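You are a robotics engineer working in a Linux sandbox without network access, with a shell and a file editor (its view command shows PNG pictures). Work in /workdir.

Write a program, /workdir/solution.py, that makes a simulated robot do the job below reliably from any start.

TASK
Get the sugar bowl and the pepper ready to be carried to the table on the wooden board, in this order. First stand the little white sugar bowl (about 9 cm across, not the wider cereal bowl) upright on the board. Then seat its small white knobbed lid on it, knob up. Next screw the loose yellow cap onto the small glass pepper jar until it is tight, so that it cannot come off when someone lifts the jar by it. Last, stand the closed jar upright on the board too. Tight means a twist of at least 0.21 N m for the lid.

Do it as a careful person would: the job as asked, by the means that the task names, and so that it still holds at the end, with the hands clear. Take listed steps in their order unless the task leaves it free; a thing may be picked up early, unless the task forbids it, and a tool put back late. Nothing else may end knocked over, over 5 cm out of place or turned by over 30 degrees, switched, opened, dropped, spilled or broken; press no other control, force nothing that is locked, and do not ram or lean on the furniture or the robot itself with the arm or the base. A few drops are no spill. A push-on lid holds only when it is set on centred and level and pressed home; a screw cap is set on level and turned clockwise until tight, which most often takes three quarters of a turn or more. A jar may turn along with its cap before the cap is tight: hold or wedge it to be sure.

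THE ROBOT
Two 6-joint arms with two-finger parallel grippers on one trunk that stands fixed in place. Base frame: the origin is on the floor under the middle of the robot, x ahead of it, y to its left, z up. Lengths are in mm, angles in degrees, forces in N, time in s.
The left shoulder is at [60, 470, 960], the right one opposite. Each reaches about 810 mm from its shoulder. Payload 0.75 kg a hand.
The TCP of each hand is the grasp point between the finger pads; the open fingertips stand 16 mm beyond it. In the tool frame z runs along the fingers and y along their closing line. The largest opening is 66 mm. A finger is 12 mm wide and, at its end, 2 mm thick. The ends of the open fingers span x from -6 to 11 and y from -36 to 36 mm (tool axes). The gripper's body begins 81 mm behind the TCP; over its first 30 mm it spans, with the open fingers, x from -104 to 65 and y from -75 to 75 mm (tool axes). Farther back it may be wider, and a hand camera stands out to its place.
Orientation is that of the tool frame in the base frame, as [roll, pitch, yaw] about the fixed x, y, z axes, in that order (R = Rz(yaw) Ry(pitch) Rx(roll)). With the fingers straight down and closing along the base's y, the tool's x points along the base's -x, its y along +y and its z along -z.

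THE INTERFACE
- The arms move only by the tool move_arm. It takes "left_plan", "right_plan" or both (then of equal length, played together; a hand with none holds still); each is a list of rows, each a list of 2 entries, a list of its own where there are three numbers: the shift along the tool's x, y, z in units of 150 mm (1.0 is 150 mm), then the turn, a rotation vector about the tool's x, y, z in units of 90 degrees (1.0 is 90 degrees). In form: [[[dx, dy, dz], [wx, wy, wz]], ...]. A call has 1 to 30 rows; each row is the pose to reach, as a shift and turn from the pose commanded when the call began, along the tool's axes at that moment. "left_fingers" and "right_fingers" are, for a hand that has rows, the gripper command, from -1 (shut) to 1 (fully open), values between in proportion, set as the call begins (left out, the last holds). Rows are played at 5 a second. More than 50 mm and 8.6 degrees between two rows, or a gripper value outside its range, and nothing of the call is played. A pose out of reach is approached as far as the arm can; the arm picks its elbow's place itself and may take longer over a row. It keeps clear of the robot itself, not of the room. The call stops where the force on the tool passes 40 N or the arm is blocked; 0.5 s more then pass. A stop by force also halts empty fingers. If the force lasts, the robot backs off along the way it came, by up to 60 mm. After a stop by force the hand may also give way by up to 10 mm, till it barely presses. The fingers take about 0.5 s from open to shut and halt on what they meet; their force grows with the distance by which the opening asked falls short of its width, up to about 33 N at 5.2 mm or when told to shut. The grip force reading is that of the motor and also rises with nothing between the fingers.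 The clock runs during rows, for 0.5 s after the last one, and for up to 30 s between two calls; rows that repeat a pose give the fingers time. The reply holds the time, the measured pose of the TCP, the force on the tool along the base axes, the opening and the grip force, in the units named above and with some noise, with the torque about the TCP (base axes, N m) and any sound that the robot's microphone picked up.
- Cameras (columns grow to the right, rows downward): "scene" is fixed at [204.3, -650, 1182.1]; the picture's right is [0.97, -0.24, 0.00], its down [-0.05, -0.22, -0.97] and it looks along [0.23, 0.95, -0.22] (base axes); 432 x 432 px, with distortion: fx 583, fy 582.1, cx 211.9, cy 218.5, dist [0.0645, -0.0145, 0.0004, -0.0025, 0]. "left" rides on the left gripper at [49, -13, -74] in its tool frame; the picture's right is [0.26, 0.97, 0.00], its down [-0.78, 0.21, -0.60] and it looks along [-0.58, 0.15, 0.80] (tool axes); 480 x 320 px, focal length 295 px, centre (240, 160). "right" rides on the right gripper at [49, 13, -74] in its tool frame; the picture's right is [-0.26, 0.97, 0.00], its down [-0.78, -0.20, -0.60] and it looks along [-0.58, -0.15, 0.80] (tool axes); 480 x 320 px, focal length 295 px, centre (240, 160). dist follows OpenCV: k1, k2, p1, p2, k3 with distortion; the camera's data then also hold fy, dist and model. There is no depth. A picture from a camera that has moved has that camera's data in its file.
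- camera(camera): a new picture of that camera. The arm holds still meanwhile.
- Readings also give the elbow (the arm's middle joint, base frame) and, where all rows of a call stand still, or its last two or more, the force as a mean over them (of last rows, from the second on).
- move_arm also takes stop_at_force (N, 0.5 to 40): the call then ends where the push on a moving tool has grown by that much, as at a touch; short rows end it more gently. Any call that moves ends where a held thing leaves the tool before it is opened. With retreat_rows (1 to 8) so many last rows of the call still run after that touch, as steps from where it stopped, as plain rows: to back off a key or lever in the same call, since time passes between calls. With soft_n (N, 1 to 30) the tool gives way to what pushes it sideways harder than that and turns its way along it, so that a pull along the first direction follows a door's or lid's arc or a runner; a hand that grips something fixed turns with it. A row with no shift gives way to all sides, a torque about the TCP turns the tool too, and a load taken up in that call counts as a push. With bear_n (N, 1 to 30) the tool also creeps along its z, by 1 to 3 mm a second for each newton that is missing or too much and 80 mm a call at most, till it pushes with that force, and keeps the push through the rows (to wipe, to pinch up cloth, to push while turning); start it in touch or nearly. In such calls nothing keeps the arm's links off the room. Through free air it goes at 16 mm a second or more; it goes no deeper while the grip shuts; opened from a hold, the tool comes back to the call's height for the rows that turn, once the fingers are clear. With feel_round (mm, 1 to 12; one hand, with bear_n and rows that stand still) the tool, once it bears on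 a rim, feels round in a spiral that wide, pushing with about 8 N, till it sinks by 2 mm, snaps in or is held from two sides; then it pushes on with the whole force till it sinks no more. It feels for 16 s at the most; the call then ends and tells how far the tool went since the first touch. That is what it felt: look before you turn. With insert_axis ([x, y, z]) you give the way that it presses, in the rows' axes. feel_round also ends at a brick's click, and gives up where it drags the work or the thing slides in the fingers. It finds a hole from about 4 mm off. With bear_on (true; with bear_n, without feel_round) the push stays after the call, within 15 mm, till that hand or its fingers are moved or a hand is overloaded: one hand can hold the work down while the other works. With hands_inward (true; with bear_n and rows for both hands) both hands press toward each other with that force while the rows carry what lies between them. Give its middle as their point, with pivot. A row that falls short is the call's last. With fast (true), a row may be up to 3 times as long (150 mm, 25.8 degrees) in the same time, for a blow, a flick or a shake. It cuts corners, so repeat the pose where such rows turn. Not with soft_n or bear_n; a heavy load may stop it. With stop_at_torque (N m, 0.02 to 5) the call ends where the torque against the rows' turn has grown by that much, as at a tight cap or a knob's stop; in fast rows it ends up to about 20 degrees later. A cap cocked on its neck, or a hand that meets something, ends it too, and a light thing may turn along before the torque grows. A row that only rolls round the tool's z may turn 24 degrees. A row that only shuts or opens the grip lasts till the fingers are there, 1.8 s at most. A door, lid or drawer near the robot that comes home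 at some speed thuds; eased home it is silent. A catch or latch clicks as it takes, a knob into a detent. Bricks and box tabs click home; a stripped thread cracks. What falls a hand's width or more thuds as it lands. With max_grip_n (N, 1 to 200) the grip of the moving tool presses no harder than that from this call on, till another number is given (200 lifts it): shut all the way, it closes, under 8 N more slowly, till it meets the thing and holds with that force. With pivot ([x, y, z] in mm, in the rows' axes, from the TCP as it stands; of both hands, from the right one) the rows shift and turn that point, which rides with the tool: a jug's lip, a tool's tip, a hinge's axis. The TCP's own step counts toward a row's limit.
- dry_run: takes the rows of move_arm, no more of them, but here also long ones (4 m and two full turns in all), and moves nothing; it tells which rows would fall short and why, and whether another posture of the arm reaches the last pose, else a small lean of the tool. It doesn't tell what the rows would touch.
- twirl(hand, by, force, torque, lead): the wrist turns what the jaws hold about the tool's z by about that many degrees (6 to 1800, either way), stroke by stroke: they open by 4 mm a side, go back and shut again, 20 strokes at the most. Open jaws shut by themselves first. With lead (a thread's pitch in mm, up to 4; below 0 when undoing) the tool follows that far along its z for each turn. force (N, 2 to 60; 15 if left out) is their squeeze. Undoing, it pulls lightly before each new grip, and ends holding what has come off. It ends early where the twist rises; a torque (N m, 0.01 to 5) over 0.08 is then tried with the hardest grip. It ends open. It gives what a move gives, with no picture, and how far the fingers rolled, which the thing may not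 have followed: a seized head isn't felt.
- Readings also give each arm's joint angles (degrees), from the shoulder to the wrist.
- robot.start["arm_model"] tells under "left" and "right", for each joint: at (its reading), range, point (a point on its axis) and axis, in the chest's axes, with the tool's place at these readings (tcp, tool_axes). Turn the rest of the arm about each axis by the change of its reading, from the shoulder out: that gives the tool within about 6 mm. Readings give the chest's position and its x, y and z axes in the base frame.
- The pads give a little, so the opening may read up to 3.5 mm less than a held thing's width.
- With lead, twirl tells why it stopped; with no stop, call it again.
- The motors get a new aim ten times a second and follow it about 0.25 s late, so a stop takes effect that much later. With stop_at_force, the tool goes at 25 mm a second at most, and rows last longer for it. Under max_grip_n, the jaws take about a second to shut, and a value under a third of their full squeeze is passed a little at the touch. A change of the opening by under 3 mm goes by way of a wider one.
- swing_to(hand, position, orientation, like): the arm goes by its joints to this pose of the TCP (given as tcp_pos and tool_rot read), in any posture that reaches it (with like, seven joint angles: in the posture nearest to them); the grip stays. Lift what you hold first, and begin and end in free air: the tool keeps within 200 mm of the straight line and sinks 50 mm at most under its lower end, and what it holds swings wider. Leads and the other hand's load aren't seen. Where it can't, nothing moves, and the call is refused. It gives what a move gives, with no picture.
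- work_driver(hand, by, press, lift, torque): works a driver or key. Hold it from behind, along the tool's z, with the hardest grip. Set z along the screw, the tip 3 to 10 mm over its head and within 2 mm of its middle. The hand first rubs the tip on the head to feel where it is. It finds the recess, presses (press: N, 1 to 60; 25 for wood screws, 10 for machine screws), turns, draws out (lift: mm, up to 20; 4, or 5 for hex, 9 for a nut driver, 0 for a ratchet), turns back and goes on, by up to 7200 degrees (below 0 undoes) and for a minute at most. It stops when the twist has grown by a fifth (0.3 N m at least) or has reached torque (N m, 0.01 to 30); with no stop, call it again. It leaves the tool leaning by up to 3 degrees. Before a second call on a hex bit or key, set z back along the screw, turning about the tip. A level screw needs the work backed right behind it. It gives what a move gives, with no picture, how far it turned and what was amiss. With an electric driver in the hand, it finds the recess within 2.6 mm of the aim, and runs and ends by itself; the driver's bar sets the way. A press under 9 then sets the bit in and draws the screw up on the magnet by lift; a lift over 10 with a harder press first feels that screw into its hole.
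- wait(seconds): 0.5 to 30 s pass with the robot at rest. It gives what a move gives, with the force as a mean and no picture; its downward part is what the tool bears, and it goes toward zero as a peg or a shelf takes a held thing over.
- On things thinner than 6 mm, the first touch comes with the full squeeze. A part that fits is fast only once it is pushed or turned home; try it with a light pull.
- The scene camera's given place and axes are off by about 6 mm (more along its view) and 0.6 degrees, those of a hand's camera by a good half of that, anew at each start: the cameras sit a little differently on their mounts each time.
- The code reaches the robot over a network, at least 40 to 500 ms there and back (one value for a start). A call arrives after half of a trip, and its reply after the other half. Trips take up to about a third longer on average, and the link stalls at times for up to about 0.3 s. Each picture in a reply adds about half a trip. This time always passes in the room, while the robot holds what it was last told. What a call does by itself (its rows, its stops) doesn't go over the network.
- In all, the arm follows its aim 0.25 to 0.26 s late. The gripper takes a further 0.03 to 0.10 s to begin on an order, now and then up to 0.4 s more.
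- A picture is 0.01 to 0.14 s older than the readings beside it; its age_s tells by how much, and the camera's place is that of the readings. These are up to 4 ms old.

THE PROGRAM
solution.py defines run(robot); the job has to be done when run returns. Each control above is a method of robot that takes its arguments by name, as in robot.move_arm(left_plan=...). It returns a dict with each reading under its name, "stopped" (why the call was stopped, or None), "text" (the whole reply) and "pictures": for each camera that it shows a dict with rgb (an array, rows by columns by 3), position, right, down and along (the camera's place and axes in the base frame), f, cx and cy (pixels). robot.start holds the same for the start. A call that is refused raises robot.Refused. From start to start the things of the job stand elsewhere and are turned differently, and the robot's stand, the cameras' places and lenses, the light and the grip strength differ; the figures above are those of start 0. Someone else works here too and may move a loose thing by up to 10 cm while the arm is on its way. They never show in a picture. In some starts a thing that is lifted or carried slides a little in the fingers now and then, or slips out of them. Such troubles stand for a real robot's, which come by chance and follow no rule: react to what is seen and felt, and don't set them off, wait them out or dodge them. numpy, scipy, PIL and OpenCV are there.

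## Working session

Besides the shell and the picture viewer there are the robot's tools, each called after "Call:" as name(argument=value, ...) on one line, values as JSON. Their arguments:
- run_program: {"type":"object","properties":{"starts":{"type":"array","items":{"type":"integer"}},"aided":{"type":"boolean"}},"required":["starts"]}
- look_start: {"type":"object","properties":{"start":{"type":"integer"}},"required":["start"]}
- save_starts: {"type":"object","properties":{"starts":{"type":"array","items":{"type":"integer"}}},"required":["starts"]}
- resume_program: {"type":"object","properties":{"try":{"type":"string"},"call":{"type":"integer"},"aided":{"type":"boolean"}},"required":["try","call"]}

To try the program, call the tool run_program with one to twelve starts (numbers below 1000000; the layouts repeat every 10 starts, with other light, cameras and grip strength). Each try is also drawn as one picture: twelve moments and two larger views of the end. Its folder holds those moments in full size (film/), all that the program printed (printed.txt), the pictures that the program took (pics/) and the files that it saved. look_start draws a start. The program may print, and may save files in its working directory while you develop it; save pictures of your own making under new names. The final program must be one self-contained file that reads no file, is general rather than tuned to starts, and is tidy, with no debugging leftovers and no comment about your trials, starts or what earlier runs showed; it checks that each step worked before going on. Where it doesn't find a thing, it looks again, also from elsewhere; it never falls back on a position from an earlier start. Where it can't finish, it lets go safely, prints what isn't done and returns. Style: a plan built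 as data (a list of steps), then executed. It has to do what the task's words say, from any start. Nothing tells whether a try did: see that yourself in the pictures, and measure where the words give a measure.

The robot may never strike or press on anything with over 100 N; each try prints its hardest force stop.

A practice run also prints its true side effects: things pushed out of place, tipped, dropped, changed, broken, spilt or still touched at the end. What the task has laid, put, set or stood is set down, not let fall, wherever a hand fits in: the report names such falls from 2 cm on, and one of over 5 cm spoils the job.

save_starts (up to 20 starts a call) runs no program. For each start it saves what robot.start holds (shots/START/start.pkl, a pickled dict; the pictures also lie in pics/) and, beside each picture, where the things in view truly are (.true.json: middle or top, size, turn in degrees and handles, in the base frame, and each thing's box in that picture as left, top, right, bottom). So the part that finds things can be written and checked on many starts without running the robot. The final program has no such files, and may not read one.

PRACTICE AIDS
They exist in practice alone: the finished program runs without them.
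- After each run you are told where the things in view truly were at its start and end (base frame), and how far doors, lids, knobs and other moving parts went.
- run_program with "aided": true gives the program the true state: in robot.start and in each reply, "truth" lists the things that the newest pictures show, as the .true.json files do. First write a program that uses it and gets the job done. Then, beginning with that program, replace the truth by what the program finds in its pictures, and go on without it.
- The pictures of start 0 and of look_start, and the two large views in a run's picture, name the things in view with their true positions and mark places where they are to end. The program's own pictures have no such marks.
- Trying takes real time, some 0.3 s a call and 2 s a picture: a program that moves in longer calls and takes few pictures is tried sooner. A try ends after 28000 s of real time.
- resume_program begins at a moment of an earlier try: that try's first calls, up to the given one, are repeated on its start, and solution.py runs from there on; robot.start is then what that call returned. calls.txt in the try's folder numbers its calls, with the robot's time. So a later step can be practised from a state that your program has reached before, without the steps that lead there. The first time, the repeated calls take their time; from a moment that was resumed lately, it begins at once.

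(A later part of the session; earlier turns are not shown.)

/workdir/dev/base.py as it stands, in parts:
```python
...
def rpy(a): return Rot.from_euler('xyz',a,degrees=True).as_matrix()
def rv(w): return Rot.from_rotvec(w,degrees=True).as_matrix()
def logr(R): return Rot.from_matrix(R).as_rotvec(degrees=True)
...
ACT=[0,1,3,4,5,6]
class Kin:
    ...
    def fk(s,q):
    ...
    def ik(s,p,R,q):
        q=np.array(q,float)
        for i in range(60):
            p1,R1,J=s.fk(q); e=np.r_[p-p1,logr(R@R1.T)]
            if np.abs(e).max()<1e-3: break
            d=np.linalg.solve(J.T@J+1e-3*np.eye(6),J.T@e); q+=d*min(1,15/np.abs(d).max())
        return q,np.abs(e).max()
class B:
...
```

```bash
cd /workdir; cat > dev/loc0.py <<'E'
import sys; sys.path.insert(0,'/workdir/dev')
from base import *
import cv2
ZC=850.
class View:
    def __init__(s,h,p):
        s.h=h;s.rgb=p['rgb'];s.R0=Rot.from_matrix(np.array([p['right'],p['down'],p['along']]).T).as_matrix();s.t0=np.array(p['position'],float)
        s.K=np.array([[p['f'],0,p['cx']-.5],[0,p['f'],p['cy']-.5],[0,0,1]]);s.x=np.zeros(6)
        f=s.rgb.astype('f4'); s.g=np.log(f.mean(2)+10)
        b=cv2.blur(f,(7,7)); lum=b.mean(2); sat=(b.max(2)-b.min(2))/(b.max(2)+1)
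        s.m=cv2.erode(((lum>60)&(sat<0.27)).astype('u1'),np.ones((5,5),'u1'))
    def pose(s,x=None):
        x=s.x if x is None else x
        return rv(x[3:])@s.R0,s.t0+x[:3]
    def proj(s,P,x=None):
        R,t=s.pose(x);c=(P-t)@R@s.K.T;return c[...,:2]/c[...,2:]
    def back(s,uv,z=ZC,x=None):
        R,t=s.pose(x);d=np.c_[uv,np.ones(len(uv))]@np.linalg.inv(s.K).T@R.T
        return t+d*((z-t[2])/d[:,2:])
    def top(s):
        R,t=s.pose()
        H=s.K@R.T@np.array([[1/S,0,X0-t[0]],[0,1/S,Y0-t[1]],[0,0,ZC-t[2]]])
        g=cv2.GaussianBlur(s.g,(0,0),max(0.3,0.5*295/(t[2]-ZC)/S))
        w=cv2.warpPerspective(g,H,SZ,flags=cv2.INTER_LINEAR|cv2.WARP_INVERSE_MAP)
        m=cv2.warpPerspective(s.m,H,SZ,flags=cv2.INTER_NEAREST|cv2.WARP_INVERSE_MAP)
        m[(H[2,0]*GX+H[2,1]*GY+H[2,2]<30)|(np.hypot(X0+GX/S-t[0],Y0+GY/S-t[1])>2.2*(t[2]-ZC))]=0
        mf=m.astype('f4')
        w=cv2.GaussianBlur(w,(0,0),0.8)
        w=(w-cv2.GaussianBlur(w*mf,(0,0),4)/(cv2.GaussianBlur(mf,(0,0),4)+1e-6))*mf
        return w,cv2.erode(m,np.ones((2*HP+1,)*2,'u1'),borderValue=0)
S=1.;X0,Y0=230,-480;SZ=(480,1040);HP=11
GX,GY=np.meshgrid(np.arange(SZ[0]),np.arange(SZ[1]))
def match(a,b,ta,tb,rad,n=90):
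    wa,ma=ta;wb,mb=tb
    ok=(ma&mb)>0; e=HP+rad+1; ok[:e]=ok[-e:]=False;ok[:,:e]=ok[:,-e:]=False
    step=int(max(7,np.sqrt(ok.sum()/n)))
    ys,xs=np.nonzero(ok[::step,::step]);A=[];B=[]
    for y,x in zip(ys*step,xs*step):
        c=cv2.matchTemplate(wb[y-HP-rad:y+HP+rad+1,x-HP-rad:x+HP+rad+1],wa[y-HP:y+HP+1,x-HP:x+HP+1],cv2.TM_CCOEFF_NORMED)
        _,v,_,(i,j)=cv2.minMaxLoc(c)
        if v<0.55 or min(i,j)==0 or max(i,j)==2*rad: continue
        dx=(c[j,i-1]-c[j,i+1])/(2*(c[j,i-1]+c[j,i+1]-2*v)-1e-9);dy=(c[j-1,i]-c[j+1,i])/(2*(c[j-1,i]+c[j+1,i]-2*v)-1e-9)
        A.append((x,y));B.append((x+i-rad+dx,y+j-rad+dy))
    if len(A)<12: return None
    A=np.array(A,float);B=np.array(B)
    H,inl=cv2.findHomography(A,B,cv2.RANSAC,1.5 if rad>5 else .7)
    if H is None or inl.sum()<12: return None
    k=inl.ravel()>0
    P=lambda U:np.c_[X0+U[:,0]/S,Y0+U[:,1]/S,np.full(len(U),ZC)]
    return a.proj(P(A[k])),b.proj(P(B[k]))
def adjust(V,M,W,it=3,extra=None):
    for _ in range(it):
        x=np.concatenate([v.x for v in V]);H=W.copy();g=-W@x;tot=[]
        for (i,j),(ua,ub) in M.items():
            a,b=V[i],V[j]
            f=lambda y:(b.proj(a.back(ua,x=y[:6]),y[6:])-ub).ravel()
            y=np.r_[a.x,b.x];r=f(y);J=np.array([(f(y+1e-3*e)-r)/1e-3 for e in np.eye(12)]).T
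            sc=max(0.4,np.median(np.abs(r))*2)
            w=1/(1+(r/sc)**2)/0.4**2;ix=np.r_[6*i:6*i+6,6*j:6*j+6];tot.append(r)
            H[np.ix_(ix,ix)]+=J.T@(J*w[:,None]);g[ix]-=J.T@(w*r)
        x+=np.linalg.solve(H,g)
        for i,v in enumerate(V): v.x=x[6*i:6*i+6]
    return np.median(np.abs(np.concatenate(tot)))
def load(f):
    L=pickle.load(open(f,'rb'));V=[];K={h:Kin(L[0][2],h) for h in('left','right')};last=None;prev=None
    for n,k,o in L:
        if 'left_tcp_pos' in o: prev=last;last=o
        for c,p in o['pictures'].items():
            if c=='scene':continue
            v=View(c,p);v.q=np.array(last[c+'_joint angles'])[ACT];v.width=last[c+'_width'];v.truth=o.get('truth')
            v.p=np.array(last[c+'_tcp_pos']);v.Rt=rpy(last[c+'_tool_rot']);v.kin=K[c]
            v.off=K[c].ik(*o['cmd'][c],v.q)[0]-v.q if 'cmd' in o else np.zeros(6)
            V.append(v)
    return V
if __name__=='__main__':
  for s in sys.argv[1:]:
    t0=time.time()
    V=[v for v in load(f'runs/003_start{s}/log.pkl')[:-4] if v.width>60]
    n=len(V);Kk=np.zeros((6*n,6*n))
    for i,a in enumerate(V):
        for j,b in enumerate(V):
            Kk[6*i:6*i+6,6*j:6*j+6]=np.diag(np.array([5,5,5,2,2,2.])**2*((a.h==b.h)*.5+(i==j)))
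    W=np.linalg.inv(Kk)
    for rad in(35,10,3,2):
        T=[v.top() for v in V];M={}
        for i in range(n):
            for j in range(i):
                if rad>10 and (i+j)%2 and i-j>2: continue
                m=match(V[i],V[j],T[i],T[j],rad,60)
                if m: M[i,j]=m
        print(s,rad,len(M),adjust(V,M,W),time.time()-t0)
    for i,v in enumerate(V): v.n=sum(len(m[0]) for k,m in M.items() if i in k)
    pickle.dump([{k:getattr(v,k) for k in 'h x R0 t0 q p Rt n off kin truth K rgb width'.split()} for v in V],open(f'dev/ba{s}.pkl','wb'))
E
python3 dev/loc0.py 0 1 6 7; python3 - <<'E'
import sys; sys.path.insert(0,'/workdir/dev')
from base import *
np.set_printoptions(formatter={'float':lambda x:f'{x:6.2f}'})
for v in pickle.load(open('dev/ba6.pkl','rb')): print(v['h'][0],v['n'],v['x'],v['q'].round().astype(int),v['Rt'].T@(v['t0']-v['p']))
E
```

```text
0 35 187 0.09670766825961508 4.185253858566284
0 10 378 0.0513441751531758 11.899475812911987
0 3 379 0.04690498805518928 17.579115867614746
0 2 379 0.047008363356752625 22.932573556900024
1 35 173 0.19069296815692738 4.386612176895142
1 10 337 0.09843858105275771 11.431363582611084
1 3 331 0.056166806955403104 17.246757745742798
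1 2 335 0.051941277721589074 22.645095109939575
6 35 219 0.09811946270833971 4.043482542037964
6 10 394 0.06637931667934538 12.291031122207642
6 3 391 0.05950320092869177 17.863128662109375
6 2 391 0.059365599636663546 23.224778413772583
7 35 182 0.11805640194735112 3.7630577087402344
7 10 371 0.09461691790967564 10.600329399108887
7 3 364 0.05850173351963406 15.7422194480896
7 2 366 0.05460354113179733 20.665064096450806
r 1156 [ -2.90   4.26   1.59   0.51  -1.29   1.23] [ 61  23  58   0 100  61] [ 49.56  13.52 -72.89]
l 473 [  3.69  -1.37  -0.65  -0.00   0.57   0.80] [50  7 80  0 94 50] [ 47.89 -13.15 -74.27]
r 1016 [ -3.29   0.66   0.70   0.56  -1.67   1.20] [ 49   2  75   0 102   0] [ 48.57  14.34 -73.02]
r 992 [ -3.34   0.53   0.90   0.75  -1.59   1.08] [ 53  25  46   3 111   0] [ 48.56  13.69 -73.06]
r 1124 [ -2.65   4.48   1.02   0.29  -1.33   1.29] [ 35  30  43  -2 122  38] [ 49.35  13.48 -73.09]
r 1080 [ -0.51  -3.04   2.29   0.79  -1.54   1.26] [ 46  28  54   0  96 -60] [ 47.45  13.35 -72.89]
r 1322 [ -2.06   4.91   2.04   0.21  -1.35   1.31] [47 21 69  0 91 68] [ 49.79  12.98 -73.08]
r 947 [ -4.21  -0.82   0.69   0.16  -2.04   1.14] [47 18 80 -1 58  0] [ 48.95  13.99 -73.39]
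r 699 [ -4.58  -0.74   0.09  -0.17  -2.30   0.73] [ 46   0 108   1  28   1] [ 49.39  14.38 -73.45]
r 756 [ -2.95  -3.02   0.11   0.19  -2.37   0.55] [ 40   8  90  17  56 -38] [ 48.67  14.13 -73.08]
r 1251 [ -3.07   5.00   2.13  -0.16  -1.34   1.40] [ 49  14  80 -11  75  76] [ 49.80  13.17 -73.28]
r 702 [  2.96   4.90   3.96   0.13  -1.04   1.35] [ 34   8  92   0  78 128] [ 49.15  11.93 -73.22]
r 971 [ -3.61  -0.21   1.66   0.46  -1.75   1.24] [43 21 74  2 85 -4] [ 48.62  14.11 -72.88]
r 975 [ -1.91  -2.08   1.74   0.93  -1.49   1.24] [ 55  32  55   1  94 -32] [ 47.88  13.28 -73.16]
r 1157 [ -3.98   1.11   1.02   0.33  -1.74   1.22] [ 42  16  63   0 101   0] [ 48.82  13.74 -72.86]
r 1142 [ -4.01   0.70   0.82   0.35  -1.74   1.19] [ 42  15  64   0 101   0] [ 48.51  13.88 -73.02]
l 825 [  2.99  -2.43  -1.15  -0.20   0.31   0.73] [ 40  -4  83   1 101   0] [ 47.91 -12.47 -74.48]
l 1148 [  2.55  -1.27  -2.05  -0.10   0.22   0.60] [ 56  18  51   1 113  -1] [ 47.94 -12.21 -74.81]
l 1331 [  2.45  -1.16  -1.19  -0.13   0.27   0.72] [ 59  29  50  -1 102   2] [ 48.31 -12.43 -74.29]
l 749 [  1.99  -0.36  -1.27  -0.34   0.24   0.70] [ 57  42  35   0 107 -49] [ 48.76 -12.34 -74.40]
l 634 [  3.54  -0.72  -0.94   0.10   0.58   0.63] [ 57  46  23   0 110  70] [ 47.71 -13.07 -74.68]
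l 1151 [  2.14  -0.86  -1.00  -0.21   0.47   0.87] [60 40 44 -5 81 13] [ 47.86 -12.26 -74.13]
l 926 [  2.11  -0.97  -1.10  -0.53   0.67   1.07] [ 56  26  74 -17  42  24] [ 47.57 -12.26 -74.01]
l 1230 [  2.54  -0.64  -1.01  -0.53   0.80   1.11] [ 61  23  84 -27  28  37] [ 47.64 -12.33 -73.83]
l 929 [  3.03  -0.92  -1.39  -0.28   0.54   0.90] [ 63  29  55 -18  80  45] [ 47.75 -12.79 -74.31]
l 1058 [  2.18  -1.47  -0.41  -0.19   0.67   0.90] [53 24 69 14 65 -3] [ 48.32 -12.26 -74.45]
l 1103 [  2.19  -0.99  -0.98  -0.16   0.40   0.89] [59 39 49 -4 82 14] [ 47.94 -12.19 -74.38]
l 850 [  2.88  -1.56  -1.05   0.11   0.14   0.54] [ 49  36  42   8 122  16] [ 48.36 -12.34 -74.72]
l 1293 [  2.87  -0.97  -1.28   0.04   0.21   0.60] [ 59  46  24   2 116  15] [ 48.30 -12.48 -74.68]
l 1276 [  2.86  -1.03  -1.03   0.05   0.21   0.59] [ 59  45  24   2 116  15] [ 48.14 -12.13 -74.50]
```

```bash
cd /workdir; cat > dev/ex4.py <<'E'
import sys; sys.path.insert(0,'/workdir/dev')
from base import *
np.set_printoptions(formatter={'float':lambda x:f'{x:6.2f}'})
def cols(v):
    k=v['kin'];p,R,J=k.fk(v['q']);t=v['t0'];A=k.A;P=k.P
    Jc=np.vstack([np.cross(A,t-P).T*np.pi/180,A.T])
    # gravity torques with rough masses
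    pts=[(1,(P[1]+P[2])/2,0.8),(2,(P[2]+P[4])/2,0.9),(4,(P[4]+P[5])/2,0.35),(5,p-R[:,2]*85,0.5)]
    g=np.array([sum(m*9.81e-3*np.dot(A[j],np.cross(c-P[j],[0,0,-1.])) for i,c,m in pts if i>=j) for j in range(6)])
    v['g']=g
    Rt=v['Rt'];Z=np.zeros((3,3))
    d=dict(off=Jc,mt=np.vstack([Rt,Z]),mr=np.vstack([Z,Rt]),w=np.vstack([np.eye(3),Z]),flex=(Jc*g)[:,1:5],back=Jc*np.tanh(v['off']/0.15),gain=Jc*(v['q']-[50,20,60,0,80,0])/60)
    return d
for use in (['off','mt','mr','w'],['off','mt','mr','w','flex'],['off','mt','mr','w','flex','back'],['off','mt','mr','w','flex','gain']):
  print(use)
  for s in (0,1,6,7):
    V=[v for v in pickle.load(open(f'dev/ba{s}.pkl','rb')) if v['n']>200]
    rows=[];y=[]
    for v in V:
        d=cols(v);a=np.hstack([d[u] for u in use]);t=v['t0']-[400,0,850]
        G=np.zeros((6,4));G[0,0]=G[1,1]=1;G[:3,2]=np.cross([0,0,1],t)*np.pi/180;G[5,2]=1;G[:3,3]=t/100
        rows.append(np.hstack([G,a*(v['h']=='left'),a*(v['h']=='right')]));y.append(v['x'])
    A=np.vstack(rows);y=np.concatenate(y);w=np.tile([1/.3]*3+[1/.07]*3,len(V))
    sd=dict(off=[.5,.5,.5,1.5,1.5,1.5],mt=[2.5]*3,mr=[.35]*3,w=[1]*3,flex=[.1,.1,.5,.5],back=[.3]*6,gain=[.5]*6)
    p=np.concatenate([sd[u] for u in use]);p=np.r_[[100]*4,p,p]
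    th=np.linalg.solve((A*w[:,None]).T@(A*w[:,None])+np.diag(p**-2.),(A*w[:,None]).T@(y*w))
    r=(y-A@th).reshape(-1,6);print(s,'rms',r.std(0),'gauge',th[:4])
    if 'flex' in use:
        n=(len(th)-4)//2
        for t in (th[4:4+n],th[4+n:]):
            if len(use)==5: print('     ',t[:6],t[6:9],t[9:12],t[12:15],t[15:])
            else: print('     ',t[15:19],t[19:])
E
python3 dev/ex4.py
```

```text
['off', 'mt', 'mr', 'w']
0 rms [  0.12   0.13   0.18   0.02   0.02   0.02] gauge [  0.05   3.14   0.55   0.35]
1 rms [  0.21   0.14   0.20   0.02   0.03   0.02] gauge [  0.16   5.19  -0.18   0.09]
6 rms [  0.14   0.17   0.19   0.02   0.03   0.03] gauge [  0.35  -1.70  -0.36  -0.44]
7 rms [  0.14   0.14   0.24   0.02   0.03   0.02] gauge [ -3.91  -3.74   0.71  -0.04]
['off', 'mt', 'mr', 'w', 'flex']
0 rms [  0.11   0.13   0.17   0.02   0.02   0.02] gauge [  0.06   3.05   0.54   0.36]
      [  1.35   0.41  -0.28  -2.46  -1.03  -1.37] [  2.98   2.23   1.41] [ -0.22  -0.41   0.02] [ -0.44   0.00  -0.32] [  0.00  -0.08   0.05   0.08]
      [ -0.44   0.11  -0.01  -0.53   1.07  -2.38] [ -2.65   4.95   3.64] [ -0.03  -0.21  -0.23] [  0.44  -0.00   0.82] [ -0.01  -0.01  -0.01  -0.03]
1 rms [  0.21   0.14   0.20   0.03   0.02   0.03] gauge [  0.20   5.12  -0.18   0.06]
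      [  0.88  -0.04  -0.03  -1.48  -2.09   1.00] [ -1.35  -1.53  -0.07] [  0.41   0.09  -0.02] [ -0.30  -0.17  -0.11] [  0.01   0.01   0.19  -0.02]
      [ -0.37  -0.09   0.11   0.23  -0.87  -0.85] [  2.22  -0.50  -3.68] [  0.07   0.24  -0.03] [  0.30   0.17   0.78] [ -0.00   0.00   0.05   0.08]
6 rms [  0.14   0.16   0.19   0.02   0.03   0.03] gauge [  0.47  -1.73  -0.37  -0.47]
      [ -0.38  -0.03  -0.08   0.65   0.13   0.81] [ -0.22  -0.36  -0.16] [ -0.34  -0.07  -0.03] [  0.16   0.09  -0.38] [  0.01   0.01  -0.11   0.02]
      [  0.26  -0.13   0.03  -0.54  -1.40  -1.30] [  3.78   3.32  -3.38] [  0.35  -0.20  -0.11] [ -0.16  -0.09   0.68] [  0.01   0.04  -0.03  -0.01]
7 rms [  0.13   0.14   0.23   0.02   0.03   0.02] gauge [ -3.89  -3.74   0.71  -0.03]
      [ -0.58  -0.05   0.02   1.08   1.08  -3.44] [ -0.73   1.41  -1.73] [ -0.05  -0.01   0.17] [  0.29   0.29  -0.50] [ -0.00  -0.02   0.00   0.10]
      [  0.62  -0.07   0.00  -1.26  -1.01   3.27] [ -4.23  -4.55   1.29] [  0.52   0.41   0.23] [ -0.29  -0.29   0.49] [  0.01   0.05  -0.13   0.05]
['off', 'mt', 'mr', 'w', 'flex', 'back']
0 rms [  0.09   0.12   0.17   0.02   0.02   0.02] gauge [ -0.00   3.13   0.55   0.37]
      [  0.00  -0.08  -0.01   0.04] [ -0.00  -0.03  -0.05  -0.01  -0.03   0.01]
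      [ -0.01  -0.01  -0.00  -0.02] [  0.01   0.00  -0.00   0.00  -0.00   0.01]
1 rms [  0.20   0.13   0.16   0.02   0.03   0.03] gauge [  0.19   5.14  -0.18   0.04]
      [  0.01  -0.00   0.21   0.03] [  0.02  -0.02  -0.05   0.05  -0.05   0.00]
      [ -0.00   0.00   0.04   0.08] [  0.00   0.00  -0.01   0.01  -0.00   0.01]
6 rms [  0.13   0.16   0.18   0.02   0.03   0.03] gauge [  0.53  -1.76  -0.38  -0.47]
      [  0.01   0.01  -0.10   0.00] [ -0.01   0.00  -0.01  -0.02  -0.01  -0.02]
      [  0.01   0.03  -0.03  -0.02] [  0.00  -0.01  -0.01   0.00  -0.00  -0.01]
7 rms [  0.13   0.13   0.23   0.02   0.03   0.02] gauge [ -3.88  -3.82   0.70  -0.03]
      [ -0.00  -0.02  -0.02   0.10] [  0.01  -0.01  -0.02  -0.01  -0.01  -0.00]
      [  0.01   0.05  -0.11   0.03] [  0.01  -0.01   0.01  -0.02  -0.00   0.02]
['off', 'mt', 'mr', 'w', 'flex', 'gain']
0 rms [  0.11   0.12   0.16   0.02   0.02   0.02] gauge [  0.12   3.18   0.55   0.42]
      [  0.02  -0.09  -0.01  -0.00] [  0.03  -0.20  -0.09  -0.03  -0.06   0.02]
      [  0.01  -0.00  -0.06  -0.17] [  0.01  -0.14  -0.09  -0.04  -0.10   0.00]
1 rms [  0.20   0.15   0.19   0.02   0.02   0.03] gauge [  0.23   5.27  -0.18   0.10]
      [  0.00  -0.01   0.10   0.04] [ -0.10   0.04   0.05  -0.10   0.03  -0.01]
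      [ -0.01   0.01   0.02   0.04] [ -0.02  -0.01  -0.05  -0.04  -0.04  -0.01]
6 rms [  0.13   0.15   0.17   0.03   0.03   0.02] gauge [  0.66  -1.28  -0.35  -0.40]
      [  0.01  -0.01  -0.09  -0.06] [ -0.06  -0.01   0.01   0.02  -0.05   0.01]
      [  0.01   0.09  -0.01  -0.03] [  0.06  -0.12  -0.21  -0.00  -0.09   0.01]
7 rms [  0.13   0.13   0.22   0.02   0.03   0.02] gauge [ -3.85  -3.69   0.71  -0.10]
      [ -0.02  -0.02   0.01   0.16] [  0.01   0.17   0.10  -0.01   0.05  -0.03]
      [  0.02   0.05  -0.02   0.07] [  0.08  -0.04   0.01   0.10   0.01   0.00]
```

```bash
cd /workdir; python3 - <<'E'
import sys; sys.path.insert(0,'/workdir/dev')
from base import *
for s in (0,1,6,7):
  for h in('left','right'):
    V=[v for v in pickle.load(open(f'dev/ba{s}.pkl','rb')) if v['h']==h]
    A=np.vstack([np.c_[v['Rt'],np.eye(3)] for v in V]);y=np.concatenate([v['t0']-v['p'] for v in V])
    c=np.linalg.lstsq(A,y,rcond=None)[0]
    w=np.array([logr(v['Rt'].T@v['R0']) for v in V])
    print(s,h,c,(y-A@c).reshape(-1,3).std(0),np.abs(y-A@c).max().round(2),w.mean(0),w.std(0))
L=pickle.load(open('runs/003_start0/log.pkl','rb'))
print([(a.get('right_fingers'),o['right_width'],o['right_grip_force']) for n,a,o in L if 'right_fingers' in a])
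print(np.diff([o['t'] for n,a,o in L if 't' in o])[:12],[len(a.get('right_plan',a.get('left_plan',[]))) for n,a,o in L if 't' in o][1:13])
E
```

```text
0 left [ 48.7  -12.77 -73.93   0.49  -0.74   0.68] [0.19 0.17 0.15] 0.39 [-31.15 -24.03  72.47] [0.04 0.03 0.03]
0 right [ 48.59  12.92 -74.16  -0.09   1.24  -1.13] [0.15 0.14 0.2 ] 0.39 [-25.67 -33.39 100.84] [0.02 0.04 0.03]
1 left [ 48.69 -12.89 -73.83   0.59   0.1    0.54] [0.19 0.1  0.15] 0.4 [-31.2  -23.95  72.49] [0.04 0.04 0.03]
1 right [ 48.51  12.89 -73.81  -0.82   0.25  -0.48] [0.19 0.18 0.18] 0.4 [-25.75 -33.4  100.8 ] [0.06 0.06 0.05]
6 left [ 48.59 -12.93 -73.85   0.79   0.04   0.65] [0.14 0.16 0.15] 0.4 [-31.11 -23.9   72.43] [0.04 0.04 0.03]
6 right [ 48.55  12.78 -74.    -0.92   0.77  -0.94] [0.21 0.15 0.12] 0.44 [-25.7  -33.3  100.81] [0.06 0.06 0.05]
7 left [ 48.6  -12.82 -74.05   0.53   0.11   0.28] [0.1  0.13 0.11] 0.31 [-31.14 -23.98  72.39] [0.03 0.03 0.03]
7 right [ 48.54  12.87 -73.9   -0.85   0.38  -0.73] [0.11 0.18 0.18] 0.46 [-25.67 -33.32 100.77] [0.03 0.06 0.03]
[(0.5, 50.0, 0.1), (0, 33.1, 0.1), (-0.5, 16.9, 0.1), (-1, 0.0, 26.2), (1, 65.8, 0.1), (0.2, 39.9, 0.0)]
[2.6 2.5 1.4 1.3 2.5 1.3 1.4 3.3 1.3 1.3 4.7 1.3] [10, 9, 3, 3, 7, 3, 3, 11, 3, 3, 18, 3]
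```

```bash
cd /workdir; python3 - <<'E'
import sys; sys.path.insert(0,'/workdir/dev')
from base import *
for s,h in ((0,'right'),(1,'right'),(6,'right'),(7,'right'),(6,'left')):
    L=pickle.load(open(f'runs/003_start{s}/log.pkl','rb'))
    k=Kin(L[0][2],h); qp=k.q0;D=[];M=[]
    for n,a,o in L[1:]:
        if n!='move_arm' or h+'_plan' not in a: continue
        if o['stopped']: break
        q=np.array(o[h+'_joint angles'])[ACT];qc,e=k.ik(*o['cmd'][h],q)
        D.append(qc-q);M.append(q-qp);qp=q
    D=np.array(D);M=np.array(M)
    up=np.array([D[M[:,j]>.7,j].mean() for j in range(6)]);dn=np.array([D[M[:,j]<-.7,j].mean() for j in range(6)])
    print(s,h,'half',(up-dn)/2,'mid',(up+dn)/2,'sd',np.array([D[M[:,j]>.7,j].std() for j in range(6)]))
E
mkdir -p parts; cat > parts/10_head.py <<'E'
"""Put the sugar bowl, its lid and the closed pepper jar on the wooden board.

The hand cameras are first calibrated on the counter's speckle, which gives the true pose of each hand.
The things are then found by fitting their outlines in several pictures, and PLAN is carried out step by step.
Lengths are in mm and angles in degrees, in the base frame.
"""
from dataclasses import dataclass

import cv2
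import numpy as np
from scipy.optimize import least_squares
from scipy.spatial.transform import Rotation

UP = np.array([0.0, 0.0, 1.0])


class Trouble(Exception):
    """Something didn't go as planned."""


# ---------------------------------------------------------------- geometry

def turn(vector):
    return Rotation.from_rotvec(vector, degrees=True).as_matrix()


def turn_vector(matrix):
    return Rotation.from_matrix(matrix).as_rotvec(degrees=True)


def tool_axes(heading, tilt=0.0, roll=0.0):
    """Fingers down, swung out by `tilt` toward `heading`, then rolled about themselves."""
    return Rotation.from_euler("ZYZ", [heading, 180 - tilt, roll], degrees=True).as_matrix()


def direction(heading):
    return np.array([np.cos(np.radians(heading)), np.sin(np.radians(heading)), 0.0])


def lean(axis):
    """The angle between an axis and the vertical."""
    return np.degrees(np.arccos(np.clip(axis[2], -1, 1)))


def span(a, b):
    """The level distance between two points."""
    return np.linalg.norm(np.asarray(a)[..., :2] - np.asarray(b)[..., :2], axis=-1)


def at_height(point, z):
    return np.array([point[0], point[1], z], float)


E
cat > parts/20_arm.py <<'E'
# ---------------------------------------------------------------- arms

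JOINTS = [0, 1, 3, 4, 5, 6]
SLACK = np.array([0.15, 0.85, 0.4, 0.1, 0.28, 0.2])    # how far each joint trails its command
LEAST_ELBOW = 48                                       # a straighter arm reads its own friction as a push
FULL_OPENING = 66.0


class Arm:
    """One arm: its kinematics, its calibration and its moves, all in true poses."""

    def __init__(self, robot, name):
        self.robot, self.name = robot, name
        start = robot.start
        model, chest = start["arm_model"][name], np.array(start["chest position"])
        axes = np.array(model["axis"])[JOINTS]
        self.axes = axes / np.linalg.norm(axes, axis=1, keepdims=True)
        self.points = np.array(model["point"])[JOINTS] + chest
        self.home = np.array(model["at"])[JOINTS]
        self.limits = np.array(model["range"])[JOINTS]
        self.home_tcp = np.array(model["tcp"]) + chest
        self.home_axes = Rotation.from_matrix(np.array(model["tool_axes"]).T).as_matrix()
        self.shoulder = self.points[1]
        self.side = np.sign(self.shoulder[1])
        self.errors = np.zeros(12)      # six joint offsets, then the shift and turn of the camera on its mount
        self.trail = np.zeros(6)        # commanded minus measured joint angles
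        self.read(start)
        tcp, tool = self.forward(self.joints)[:2]
        picture = start["pictures"][name]
        camera = Rotation.from_matrix(np.array([picture[k] for k in ("right", "down", "along")]).T).as_matrix()
        self.mount = tool.T @ (picture["position"] - tcp), tool.T @ camera

    def forward(self, joints):
        """The TCP, the tool's axes and the Jacobian at these joint angles."""
        rotation, shift, axes, points = np.eye(3), np.zeros(3), [], []
        for step, axis, point in zip(turn(self.axes * (joints - self.home)[:, None]), self.axes, self.points):
            axes.append(rotation @ axis)
            points.append(rotation @ point + shift)
            shift = shift + rotation @ (point - step @ point)
            rotation = rotation @ step
        tcp = rotation @ self.home_tcp + shift
        jacobian = np.vstack([np.radians(np.cross(axes, tcp - np.array(points))).T, np.transpose(axes)])
        return tcp, rotation @ self.home_axes, jacobian

    def inverse(self, tcp, tool, seed):
        """The joint angles near `seed` for a pose, and what is left of the pose's error."""
        joints = np.array(seed, float)
        for _ in range(40):
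            here, axes, jacobian = self.forward(joints)
            miss = np.r_[tcp - here, turn_vector(tool @ axes.T)]
            if np.abs(miss).max() < 0.01:
                break
            step = np.linalg.solve(jacobian.T @ jacobian + 0.003 * np.eye(6), jacobian.T @ miss)
            joints += step * min(1.0, 20 / np.abs(step).max())
        return joints, np.abs(miss).max()

    def posture(self, tcp, tool):
        """Motor angles that put the tool truly at this pose with joints to spare, or None."""
        waist = -self.side * self.heading(tcp)
        for wrist in (70, -40):
            joints, miss = self.inverse(tcp, tool, [waist, 20, 80, 0, wrist, 0])
            joints[5] = (joints[5] + 180) % 360 - 180
            inside = np.all((joints > self.limits[:, 0] + 5) & (joints < self.limits[:, 1] - 5))
            if miss < 0.1 and inside and joints[2] >= LEAST_ELBOW and abs(joints[3]) < 80:
                return joints - self.errors[:6]
        return None

    def heading(self, point):
        return np.degrees(np.arctan2(point[1] - self.shoulder[1], point[0] - self.shoulder[0]))

    def facing(self, point, tilt=0.0, roll=0.0):
        """Tool axes at `point` that lie in the arm's own plane."""
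        return tool_axes(self.heading(point), tilt, roll)

    def read(self, reply):
        tool = Rotation.from_euler("xyz", reply[self.name + "_tool_rot"], degrees=True).as_matrix()
        seed = np.array(reply[self.name + "_joint angles"])[JOINTS]
        self.joints = self.inverse(np.array(reply[self.name + "_tcp_pos"]), tool, seed)[0]
        self.width = reply[self.name + "_width"]
        self.force = np.array(reply[self.name + "_wrist_force"])

    def pose(self, joints=None):
        """The true TCP and tool axes at these motor angles (by default the present ones)."""
        return self.forward((self.joints if joints is None else joints) + self.errors[:6])[:2]

    def camera_pose(self, joints, errors):
        tcp, tool = self.forward(joints + errors[:6])[:2]
        return tcp + tool @ (self.mount[0] + errors[6:9]), tool @ turn(errors[9:]) @ self.mount[1]

    def call(self, control, **arguments):
        reply = getattr(self.robot, control)(**arguments)
        self.read(reply)
        return reply

    def play(self, path, rest=1, **options):
        """Pass through a list of motor angles, with each joint's slack taken up in the way that it goes."""
        origin, axes = self.forward(self.joints + self.trail)[:2]
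        before, trail, rows = self.joints, self.trail, []
        for joints in path:
            going = np.abs(joints - before) > 0.04
            trail = np.where(going, np.sign(joints - before) * SLACK, trail)
            before = np.where(going, joints, before)
            tcp, tool = self.forward(before + trail)[:2]
            rows.append([list(axes.T @ (tcp - origin) / 150), list(turn_vector(axes.T @ tool) / 90)])
        rows += rows[-1:] * min(rest, 30 - len(rows))
        reply = self.call("move_arm", **{self.name + "_plan": rows}, **options)
        self.trail = np.zeros(6) if reply["stopped"] else np.clip(before + trail - self.joints, -SLACK, SLACK)
        return reply

    def follow(self, path, **options):
        """Play a path of any length; a stop on the way is trouble."""
        for first in range(0, len(path), 28):
            stopped = self.play(path[first:first + 28], **options)["stopped"]
            if stopped:
                raise Trouble(f"the {self.name} hand was {stopped}")

    def line(self, tcp, tool, step):
        """Motor angles along the straight way to a true pose, easing in and out."""
        origin, axes = self.pose()
        swing = turn_vector(tool @ axes.T)
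        count = int(np.ceil(1.3 * max(np.linalg.norm(tcp - origin) / step, np.linalg.norm(swing) / 5, 0.1)))
        joints, path = self.joints + self.errors[:6], []
        for share in ease(count):
            joints, miss = self.inverse(origin + share * (tcp - origin), turn(share * swing) @ axes, joints)
            if miss > 1:
                raise Trouble(f"the way of the {self.name} hand leads out of its reach")
            path.append(joints - self.errors[:6])
        return path

    def go(self, tcp, tool=None, step=25, within=None):
        """Move straight to a true pose; with `within`, correct until the TCP is that near."""
        tool = self.pose()[1] if tool is None else tool
        self.follow(self.line(tcp, tool, step))
        for _ in range(5 if within else 0):
            here, axes = self.pose()
            if np.linalg.norm(here - tcp) <= within and np.linalg.norm(turn_vector(tool @ axes.T)) <= within:
                break
            self.follow(self.line(tcp, tool, step))

    def lift(self, height, step=25):
        self.go(self.pose()[0] + height * UP, step=step)

    def swing(self, tcp, tool):
        """Go by the joints to a true pose, through free air."""
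        goal = self.posture(tcp, tool)
        if goal is None:
            raise Trouble(f"the {self.name} hand can't reach {np.round(tcp)}")
        if min(goal[4], self.joints[4]) < 12 and max(goal[4], self.joints[4]) > -12:
            place, axes = self.forward(goal)[:2]        # rows could flip the wrist where it passes straight
            reply = self.call("swing_to", hand=self.name, position=list(place), like=list(np.insert(goal, 2, 0)),
                              orientation=list(Rotation.from_matrix(axes).as_euler("xyz", degrees=True)))
            self.trail = np.clip(goal - self.joints, -SLACK, SLACK)
            if reply["stopped"]:
                raise Trouble(f"the {self.name} hand was {reply['stopped']}")
            return
        poses = [self.pose(self.joints + share * (goal - self.joints)) for share in np.linspace(0, 1, 6)]
        pace = max(max(np.linalg.norm(b[0] - a[0]) / 30, np.linalg.norm(turn_vector(b[1] @ a[1].T)) / 7)
                   for a, b in zip(poses, poses[1:]))
        self.follow([self.joints + share * (goal - self.joints) for share in ease(int(np.ceil(1.3 * 5 * pace)) + 1)])

    def fingers(self, opening, force=200):
        """Set the opening (0 grips, with at most `force`) and give the opening reached."""
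        options = {self.name + "_fingers": 2 * opening / FULL_OPENING - 1, "max_grip_n": force}
        self.call("move_arm", **{self.name + "_plan": [[[0, 0, 0], [0, 0, 0]]] * 5}, **options)
        return self.width


def ease(count):
    """Shares of a way for `count` rows; no row goes over 1.3 times as far as the mean one."""
    share = np.arange(1, count + 1) / count
    return share - 0.29 * np.sin(2 * np.pi * share) / (2 * np.pi)


E
cat > parts/30_views.py <<'E'
# ---------------------------------------------------------------- pictures and calibration

COUNTER_GUESS = 850.0
MAP_ORIGIN, MAP_SIZE = np.array([200, -480]), (520, 1080)      # the counter from above, 1 mm a pixel
PATCH = 11
ERROR_SPREAD = np.r_[np.tile([1, 0.3, 0.3, 2, 2, 3, 4, 4, 4, 0.4, 0.4, 0.4], 2), 20]


class View:
    """A picture of a hand's camera with the camera's true pose."""

    def __init__(self, arm, picture):
        self.arm, self.joints, self.rgb = arm, arm.joints, picture["rgb"]
        self.lens = np.array([[picture["f"], 0, picture["cx"] - 0.5], [0, picture["f"], picture["cy"] - 0.5], [0, 0, 1]])
        self.place(arm.errors)
        colour = self.rgb.astype(np.float32)
        self.grey = np.log(colour.mean(2) + 10)
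        soft = cv2.blur(colour, (7, 7))
        pale = (soft.mean(2) > 60) & (soft.min(2) > 0.73 * soft.max(2))
        self.pale = cv2.erode(pale.astype(np.uint8), np.ones((5, 5), np.uint8))

    def place(self, errors):
        self.position, self.axes = self.arm.camera_pose(self.joints, errors)

    def project(self, points):
        local = (points - self.position) @ self.axes @ self.lens.T
        return local[..., :2] / np.maximum(local[..., 2:], 1.0)

    def onto(self, pixels, z):
        """Where the rays of these pixels meet the level plane at height z."""
        rays = np.c_[pixels, np.ones(len(pixels))] @ np.linalg.inv(self.lens).T @ self.axes.T
        return self.position + rays * (z - self.position[2]) / rays[:, 2:]

    def from_above(self, image, z, reach=2.2):
        """An image of this view laid onto the map at height z, and where it is known."""
        corner = np.r_[MAP_ORIGIN, z] - self.position
        warp = self.lens @ self.axes.T @ np.c_[np.eye(3)[:, :2], corner]
        x, y = np.ogrid[:MAP_SIZE[0], :MAP_SIZE[1]]
        near = np.hypot(x + corner[0], y + corner[1]) < -reach * corner[2]
        ahead = warp[2, 0] * x + warp[2, 1] * y + warp[2, 2] > 30
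        flags = cv2.INTER_LINEAR | cv2.WARP_INVERSE_MAP
        inside = cv2.warpPerspective(np.ones(image.shape[:2], np.float32), warp, MAP_SIZE, flags=flags) > 0.99
        return cv2.warpPerspective(image, warp, MAP_SIZE, flags=flags), inside & (near & ahead).T

    def speckle(self, z):
        """The counter's speckle from above, and where whole patches of it show."""
        blur = max(0.3, 0.5 * self.lens[0, 0] / (self.position[2] - z))
        layers, known = self.from_above(np.dstack([cv2.GaussianBlur(self.grey, (0, 0), blur), self.pale]), z)
        mask = (known & (layers[..., 1] > 0.99)).astype(np.float32)
        fine = cv2.GaussianBlur(layers[..., 0], (0, 0), 0.8)
        coarse = cv2.GaussianBlur(fine * mask, (0, 0), 4) / (cv2.GaussianBlur(mask, (0, 0), 4) + 1e-6)
        return (fine - coarse) * mask, cv2.erode(mask, np.ones((2 * PATCH + 1,) * 2, np.uint8), borderValue=0) > 0


def peak_offset(before, peak, after):
    return (before - after) / (2 * (before + after - 2 * peak) - 1e-9)


def match_speckle(first, second, radius):
    """Pairs of map points that show the same speckle in two views from above, or None."""
    both, edge = first[1] & second[1], PATCH + radius + 1
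    both[:edge] = both[-edge:] = both[:, :edge] = both[:, -edge:] = False
    step = int(max(7, np.sqrt(both.sum() / 70)))
    pairs = []
    for y, x in np.argwhere(both[::step, ::step]) * step:
        patch, field = (image[y - r:y + r + 1, x - r:x + r + 1]
                        for image, r in ((first[0], PATCH), (second[0], PATCH + radius)))
        likeness = cv2.matchTemplate(field, patch, cv2.TM_CCOEFF_NORMED)
        _, best, _, (i, j) = cv2.minMaxLoc(likeness)
        if best > 0.55 and 0 < min(i, j) and max(i, j) < 2 * radius:
            pairs.append([[x, y], [x + i - radius + peak_offset(*likeness[j, i - 1:i + 2]),
                                   y + j - radius + peak_offset(*likeness[j - 1:j + 2, i])]])
    if len(pairs) < 12:
        return None
    pairs = np.array(pairs, float)
    agree = cv2.findHomography(pairs[:, 0], pairs[:, 1], cv2.RANSAC, 1.5 if radius > 5 else 0.7)[1]
    return pairs[agree.ravel() > 0] + MAP_ORIGIN if agree is not None and agree.sum() >= 12 else None


def calibrate(arms, views, counter):
    """Fit the arms' errors and the counter's height so that all views agree on the speckle.

    Gives the height and the typical disagreement in pixels."""
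    def apply(values):
        for arm, errors in zip(arms, values[:24].reshape(2, 12)):
            arm.errors = errors.copy()
        for view in views:
            view.place(view.arm.errors)
        return COUNTER_GUESS + values[24]

    def disagreement(values):
        z = apply(values)
        return [(b.project(a.onto(in_a, z)) - in_b).ravel() for a, b, in_a, in_b in matches]

    def cost(values):
        return np.concatenate(disagreement(values) + [0.3 * values / ERROR_SPREAD])

    values = np.r_[arms[0].errors, arms[1].errors, counter - COUNTER_GUESS]
    for radius in (36, 12, 3):
        z = apply(values)
        speckles, matches = [view.speckle(z) for view in views], []
        for i, j in zip(*np.triu_indices(len(views), 1)):
            pairs = match_speckle(speckles[i], speckles[j], radius)
            if pairs is not None:
                points = np.dstack([pairs, np.full(pairs.shape[:2], z)])
                matches.append((views[i], views[j], views[i].project(points[:, 0]), views[j].project(points[:, 1])))
        if not all(any(view.arm is arm for pair in matches for view in pair[:2]) for arm in arms):
            return counter, np.inf
        values = least_squares(cost, values, loss="soft_l1", f_scale=0.5, x_scale=ERROR_SPREAD, max_nfev=12).x
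    return apply(values), np.median(np.abs(np.concatenate(disagreement(values))))


E
cat > parts/hook.py <<'E'


# ---- development hook
import pickle as _pickle, time as _time, traceback as _tb
LOG = []
def note(*a):
    LOG.append(('note', a, None))
    with open('notes.txt', 'a') as f: print(*a, file=f)
np.set_printoptions(precision=1, suppress=True, linewidth=200)
class _Spy:
    def __init__(self, robot):
        self.r, self.start, self.Refused = robot, robot.start, robot.Refused
        self.n = 0; self.truth = {}; self.keep(robot.start)
        LOG.append(('start', {}, dict(robot.start)))
    def keep(self, o):
        for t in o.get('truth') or []:
            if 'centre' in t and not (t['name'] == 'lid' and t['size'][0] > 45): self.truth[t['name']] = t
    def __getattr__(self, name):
        def f(**k):
            o = getattr(self.r, name)(**k); self.n += 1; self.keep(o)
            LOG.append((name, k, dict(o)))
            extra = [l for l in o['text'].split('\n') if not l.startswith(('t:', 'left_', 'right_', 'chest', 'taken', 'left joints', 'right joints'))]
            if extra: note('  call', self.n, name, extra)
            return o
        return f
_run = run
def run(robot):
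    try: _run(_Spy(robot))
    except Exception: print(_tb.format_exc()[-1500:])
    finally: _pickle.dump(LOG, open('log.pkl', 'wb'))
E
cat > parts/probe1.py <<'E'
SURVEY = {"left": [((300, 300, 1120), -10, 0), ((310, 90, 1110), 0, 30), ((330, 60, 1060), 0, -70), ((380, -30, 1060), 40, 0),
                   ((330, 80, 1040), 0, 100), ((340, 30, 1020), 15, -10), ((330, 160, 1080), -15, -30)],
          "right": [((290, -230, 1120), -10, 0), ((310, -110, 1110), 0, 0), ((370, -160, 1060), 0, 70), ((400, -90, 1060), 40, 0),
                    ((360, -150, 1040), 0, -100), ((350, -60, 1030), 15, 10), ((370, -220, 1080), -15, 30)]}
def run(robot):
    arms = [Arm(robot, "left"), Arm(robot, "right")]
    def park(a):
        p = np.array([280, a.side * 400, 1100.]); a.swing(p, a.facing(p))
    def look(a): return View(a, robot.camera(camera=a.name)["pictures"][a.name])
    views = []
    park(arms[1])
    for a in arms:
        for p, tilt, roll in SURVEY[a.name]:
            p = np.array(p, float); a.swing(p, a.facing(p, tilt, roll)); views.append(look(a))
            note(a.name, p, a.pose()[0] - p, a.joints)
        park(a)
    t = _time.process_time(); z, e = calibrate(arms, views, COUNTER_GUESS)
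    print(round(z, 2), e, arms[0].errors, arms[1].errors, _time.process_time() - t)
    T = {k: np.array(v['centre']) for k, v in robot.truth.items()}
    L, R = arms
    def see(a, c, back, z, tilt):
        p = at_height(c - back * direction(a.heading(c)), z)
        a.go(p, a.facing(p, tilt), within=0.7); note('see', a.pose()[0] - p, robot.n); views.append(look(a))
    p = np.array([360, 110, 1000.]); L.swing(p, L.facing(p, 45))
    see(L, T['sugar bowl'], 100, 935, 48); see(L, T['sugar bowl'], 60, 960, 30); L.lift(50)
    see(L, T['sugar bowl lid'], 60, 960, 40); see(L, T['sugar bowl lid'], 80, 905, 45); L.lift(120); park(L)
    p = np.array([340, -260, 1020.]); R.swing(p, R.facing(p, 45))
    see(R, T['lid'], 70, 900, 45); see(R, T['spice jar'], 90, 950, 52); see(R, T['spice jar'], 40, 990, 25); R.lift(60); park(R)
    p = np.array([330, 60, 1060.]); L.swing(p, L.facing(p, 30))
    p = np.array([380, -60, 1040.]); L.swing(p, L.facing(p, 85)); note(L.joints, L.pose()[0] - p)
    L.go(p + [0, 0, -20], within=0.5); note(L.joints, L.pose()[0] - p)
    p = np.array([330, 60, 1060.]); L.swing(p, L.facing(p, 30)); note(L.joints, L.pose()[0] - p)
    LOG.append(('views', [(v.arm.name, v.joints) for v in views], None))
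E
cat parts/10_head.py parts/20_arm.py parts/30_views.py parts/probe1.py parts/hook.py > solution.py
```

```text
0 right half [0.12 0.87 0.44 0.09 0.31 0.19] mid [ 0.12 -0.26 -0.09 -0.33 -0.03  0.19] sd [0.18 0.17 0.32 0.12 0.23 0.19]
1 right half [0.15 0.89 0.36 0.1  0.18 0.16] mid [ 0.04 -0.33 -0.12 -0.11 -0.01  0.03] sd [0.08 0.18 0.22 0.18 0.21 0.17]
6 right half [0.08 0.94 0.36 0.13 0.22 0.26] mid [ 0.25 -0.07 -0.37 -0.43  0.15  0.38] sd [0.2  0.14 0.36 0.26 0.27 0.2 ]
7 right half [ 0.06  0.93  0.38 -0.04  0.13  0.19] mid [ 0.34 -0.08 -0.36 -0.43  0.17  0.33] sd [0.19 0.2  0.31 0.25 0.27 0.28]
6 left half [0.1  1.15 0.31 0.06 0.17 0.15] mid [ 0.01 -0.84  0.38  0.06 -0.16 -0.13] sd [0.23 0.46 0.17 0.15 0.38 0.21]
```

Call:
run_program(starts=[0], aided=true)

```text
start 0: the program ran to its end; ended at 12 s after 5 calls; force stops 0; side effects: none; picture: runs/004_start0/film.png
truly, at the start (base frame, mm): sugar bowl middle [494.0, -21.0, 882.0], turned -104.0 degrees; chopping board top [422.0, 305.0, 872.0], turned 90.0 degrees; sugar bowl lid middle [349.0, -64.0, 868.0], turned -107.0 degrees; spice jar middle [457.0, -116.0, 900.0], turned -84.0 degrees; lid middle [430.0, -190.0, 859.0], turned 90.0 degrees; wooden board middle [422.0, 305.0, 861.0], turned 90.0 degrees; spoon middle [600.0, -130.0, 859.0], turned 94.0 degrees; cereal bowl middle [640.0, 90.0, 884.0], turned -90.0 degrees; top bench drawer middle [511.0, 129.0, 706.0], slid to 0.0 (shut 0.0, open 400.0); kitchen scale tare button middle [624.0, 255.0, 869.0], slid to -0.0 (shut 0.0, open 2.0)
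truly, at the end (base frame, mm): sugar bowl middle [494.0, -21.0, 882.0], turned -104.0 degrees; sugar bowl lid middle [349.0, -64.0, 868.0], turned -107.0 degrees; spice jar middle [457.0, -116.0, 900.0], turned -84.0 degrees; wooden board middle [422.0, 305.0, 861.0], turned 90.0 degrees; lid middle [430.0, -190.0, 859.0], turned 90.0 degrees; cereal bowl middle [640.0, 90.0, 884.0], turned -90.0 degrees; spoon middle [600.0, -130.0, 859.0], turned 94.0 degrees; tongs middle [595.0, -564.0, 865.0], turned 90.0 degrees; mug middle [650.0, -350.0, 897.0], turned 150.0 degrees; top bench drawer middle [511.0, 129.0, 706.0], slid to 0.0 (shut 0.0, open 400.0)
truly, parts that move: top bench drawer slides from 0 (shut) to 400 (open) mm: 0 at the start, 0 to 0 on the way, 0 at the end; kitchen scale tare button slides from 0 (shut) to 2 (open) mm: -0 at the start, -0 to -0 on the way, -0 at the end
Traceback (most recent call last):
  File "solution.py", line 399, in run
    try: _run(_Spy(robot))
         ~~~~^^^^^^^^^^^^^
  File "solution.py", line 352, in run
    p = np.array(p, float); a.swing(p, a.facing(p, tilt, roll)); views.append(look(a))
                            ~~~~~~~^^^^^^^^^^^^^^^^^^^^^^^^^^^^
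  File "solution.py", line 200, in swing
    raise Trouble(f"the {self.name} hand can't reach {np.round(tcp)}")
<run_path>.Trouble: the left hand can't reach [ 330.   60. 1060.]
```

```bash
cd /workdir; cat > dev/off.py <<'E'
"""load the parts offline"""
import pickle, numpy as np, glob, os
np.set_printoptions(precision=2,suppress=True,linewidth=180)
_src=''.join(open(f).read() for f in sorted(glob.glob('/workdir/parts/[0-9]*.py')))
exec(compile(_src,'parts','exec'))
class Stub:
    def __init__(s,start): s.start=start
def load(run):
    L=pickle.load(open(f'/workdir/runs/{run}/log.pkl','rb'))
    start=L[0][2]; arms={h:Arm(Stub(start),h) for h in('left','right')}; V=[]; truth={}; n=-1
    for name,k,o in L:
        if o is None: continue
        n+=1
        for t in o.get('truth') or []:
            if 'centre' in t and not (t['name']=='lid' and t['size'][0]>45): truth[t['name']]=t
        if 'left_tcp_pos' in o:
            for a in arms.values(): a.read(o)
        if name=='camera' and k['camera']!='scene':
            v=View(arms[k['camera']],o['pictures'][k['camera']]); v.truth=dict(truth); v.call=n; v.width=v.arm.width; V.append(v)
    return L,list(arms.values()),V
def sheet(ims,name='/workdir/dev/a.png',cols=3):
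    ims=list(ims)
    while len(ims)%cols: ims.append(ims[0]*0)
    cv2.imwrite(name,np.vstack([np.hstack(ims[i:i+cols]) for i in range(0,len(ims),cols)])[...,::-1])
E
python3 - <<'E'
import re
s=open('/workdir/parts/probe1.py').read()
s='''SURVEY = [(30, 330, 270, -8, 0), (52, 400, 270, 0, 30), (55, 470, 210, 0, -75), (50, 590, 210, 40, 0), (50, 470, 190, 0, 100),
          (58, 540, 180, 18, -10), (40, 400, 220, -15, -30)]
'''+s[s.index('def run'):]
s=s.replace('''for p, tilt, roll in SURVEY[a.name]:
            p = np.array(p, float); a.swing(p, a.facing(p, tilt, roll))''','''for hd, d, z, tilt, roll in SURVEY:
            p = at_height(a.shoulder + d * direction(-a.side * hd), 850 + z); a.swing(p, a.facing(p, tilt, -a.side * roll))''')
open('/workdir/parts/probe1.py','w').write(s)
import sys; sys.path.insert(0,'/workdir/dev')
from off import *
st=pickle.load(open('/workdir/shots/0/start.pkl','rb'))
exec(s.split('def run')[0])
for h in('left','right'):
    a=Arm(Stub(st),h)
    for hd,d,z,tilt,roll in SURVEY:
        p=at_height(a.shoulder+d*direction(-a.side*hd),850+z); print(p,a.posture(p,a.facing(p,tilt,-a.side*roll)))
E
cat parts/10_head.py parts/20_arm.py parts/30_views.py parts/probe1.py parts/hook.py > solution.py
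```

```text
[ 345.79  305.3  1120.  ] [ 29.99   0.78  77.96  -0.   109.3   -0.06]
[ 306.26  155.1  1120.  ] [ 51.99   9.72  66.     0.02 104.32  29.95]
[ 329.58   85.3  1060.  ] [ 55.    23.43  57.35  -0.05  99.23 -75.06]
[ 439.24   18.33 1060.  ] [50.   20.68 70.6   0.   48.76 -0.06]
[ 362.11  110.26 1040.  ] [50.   22.8  62.19  0.04 95.   99.95]
[ 346.16   12.35 1030.  ] [ 58.    24.48  63.31  -0.01  74.25 -10.05]
[ 366.42  213.18 1070.  ] [ 40.    19.07  63.51  -0.03 112.46 -30.07]
[ 345.79 -304.7  1120.  ] [ 29.99   0.77  77.98  -0.   109.29  -0.05]
[ 306.26 -154.5  1120.  ] [ 51.99   9.71  66.03   0.02 104.31  29.95]
[ 329.58  -84.7  1060.  ] [ 55.01  23.43  57.36  -0.05  99.22 -75.04]
[ 439.24  -17.73 1060.  ] [49.99 20.69 70.58  0.   48.77 -0.06]
[ 362.11 -109.66 1040.  ] [49.99 22.78 62.23  0.04 94.98 99.95]
[ 346.16  -11.75 1030.  ] [ 58.    24.49  63.3   -0.01  74.25 -10.05]
[ 366.42 -212.58 1070.  ] [ 40.    19.06  63.53  -0.03 112.45 -30.05]
```

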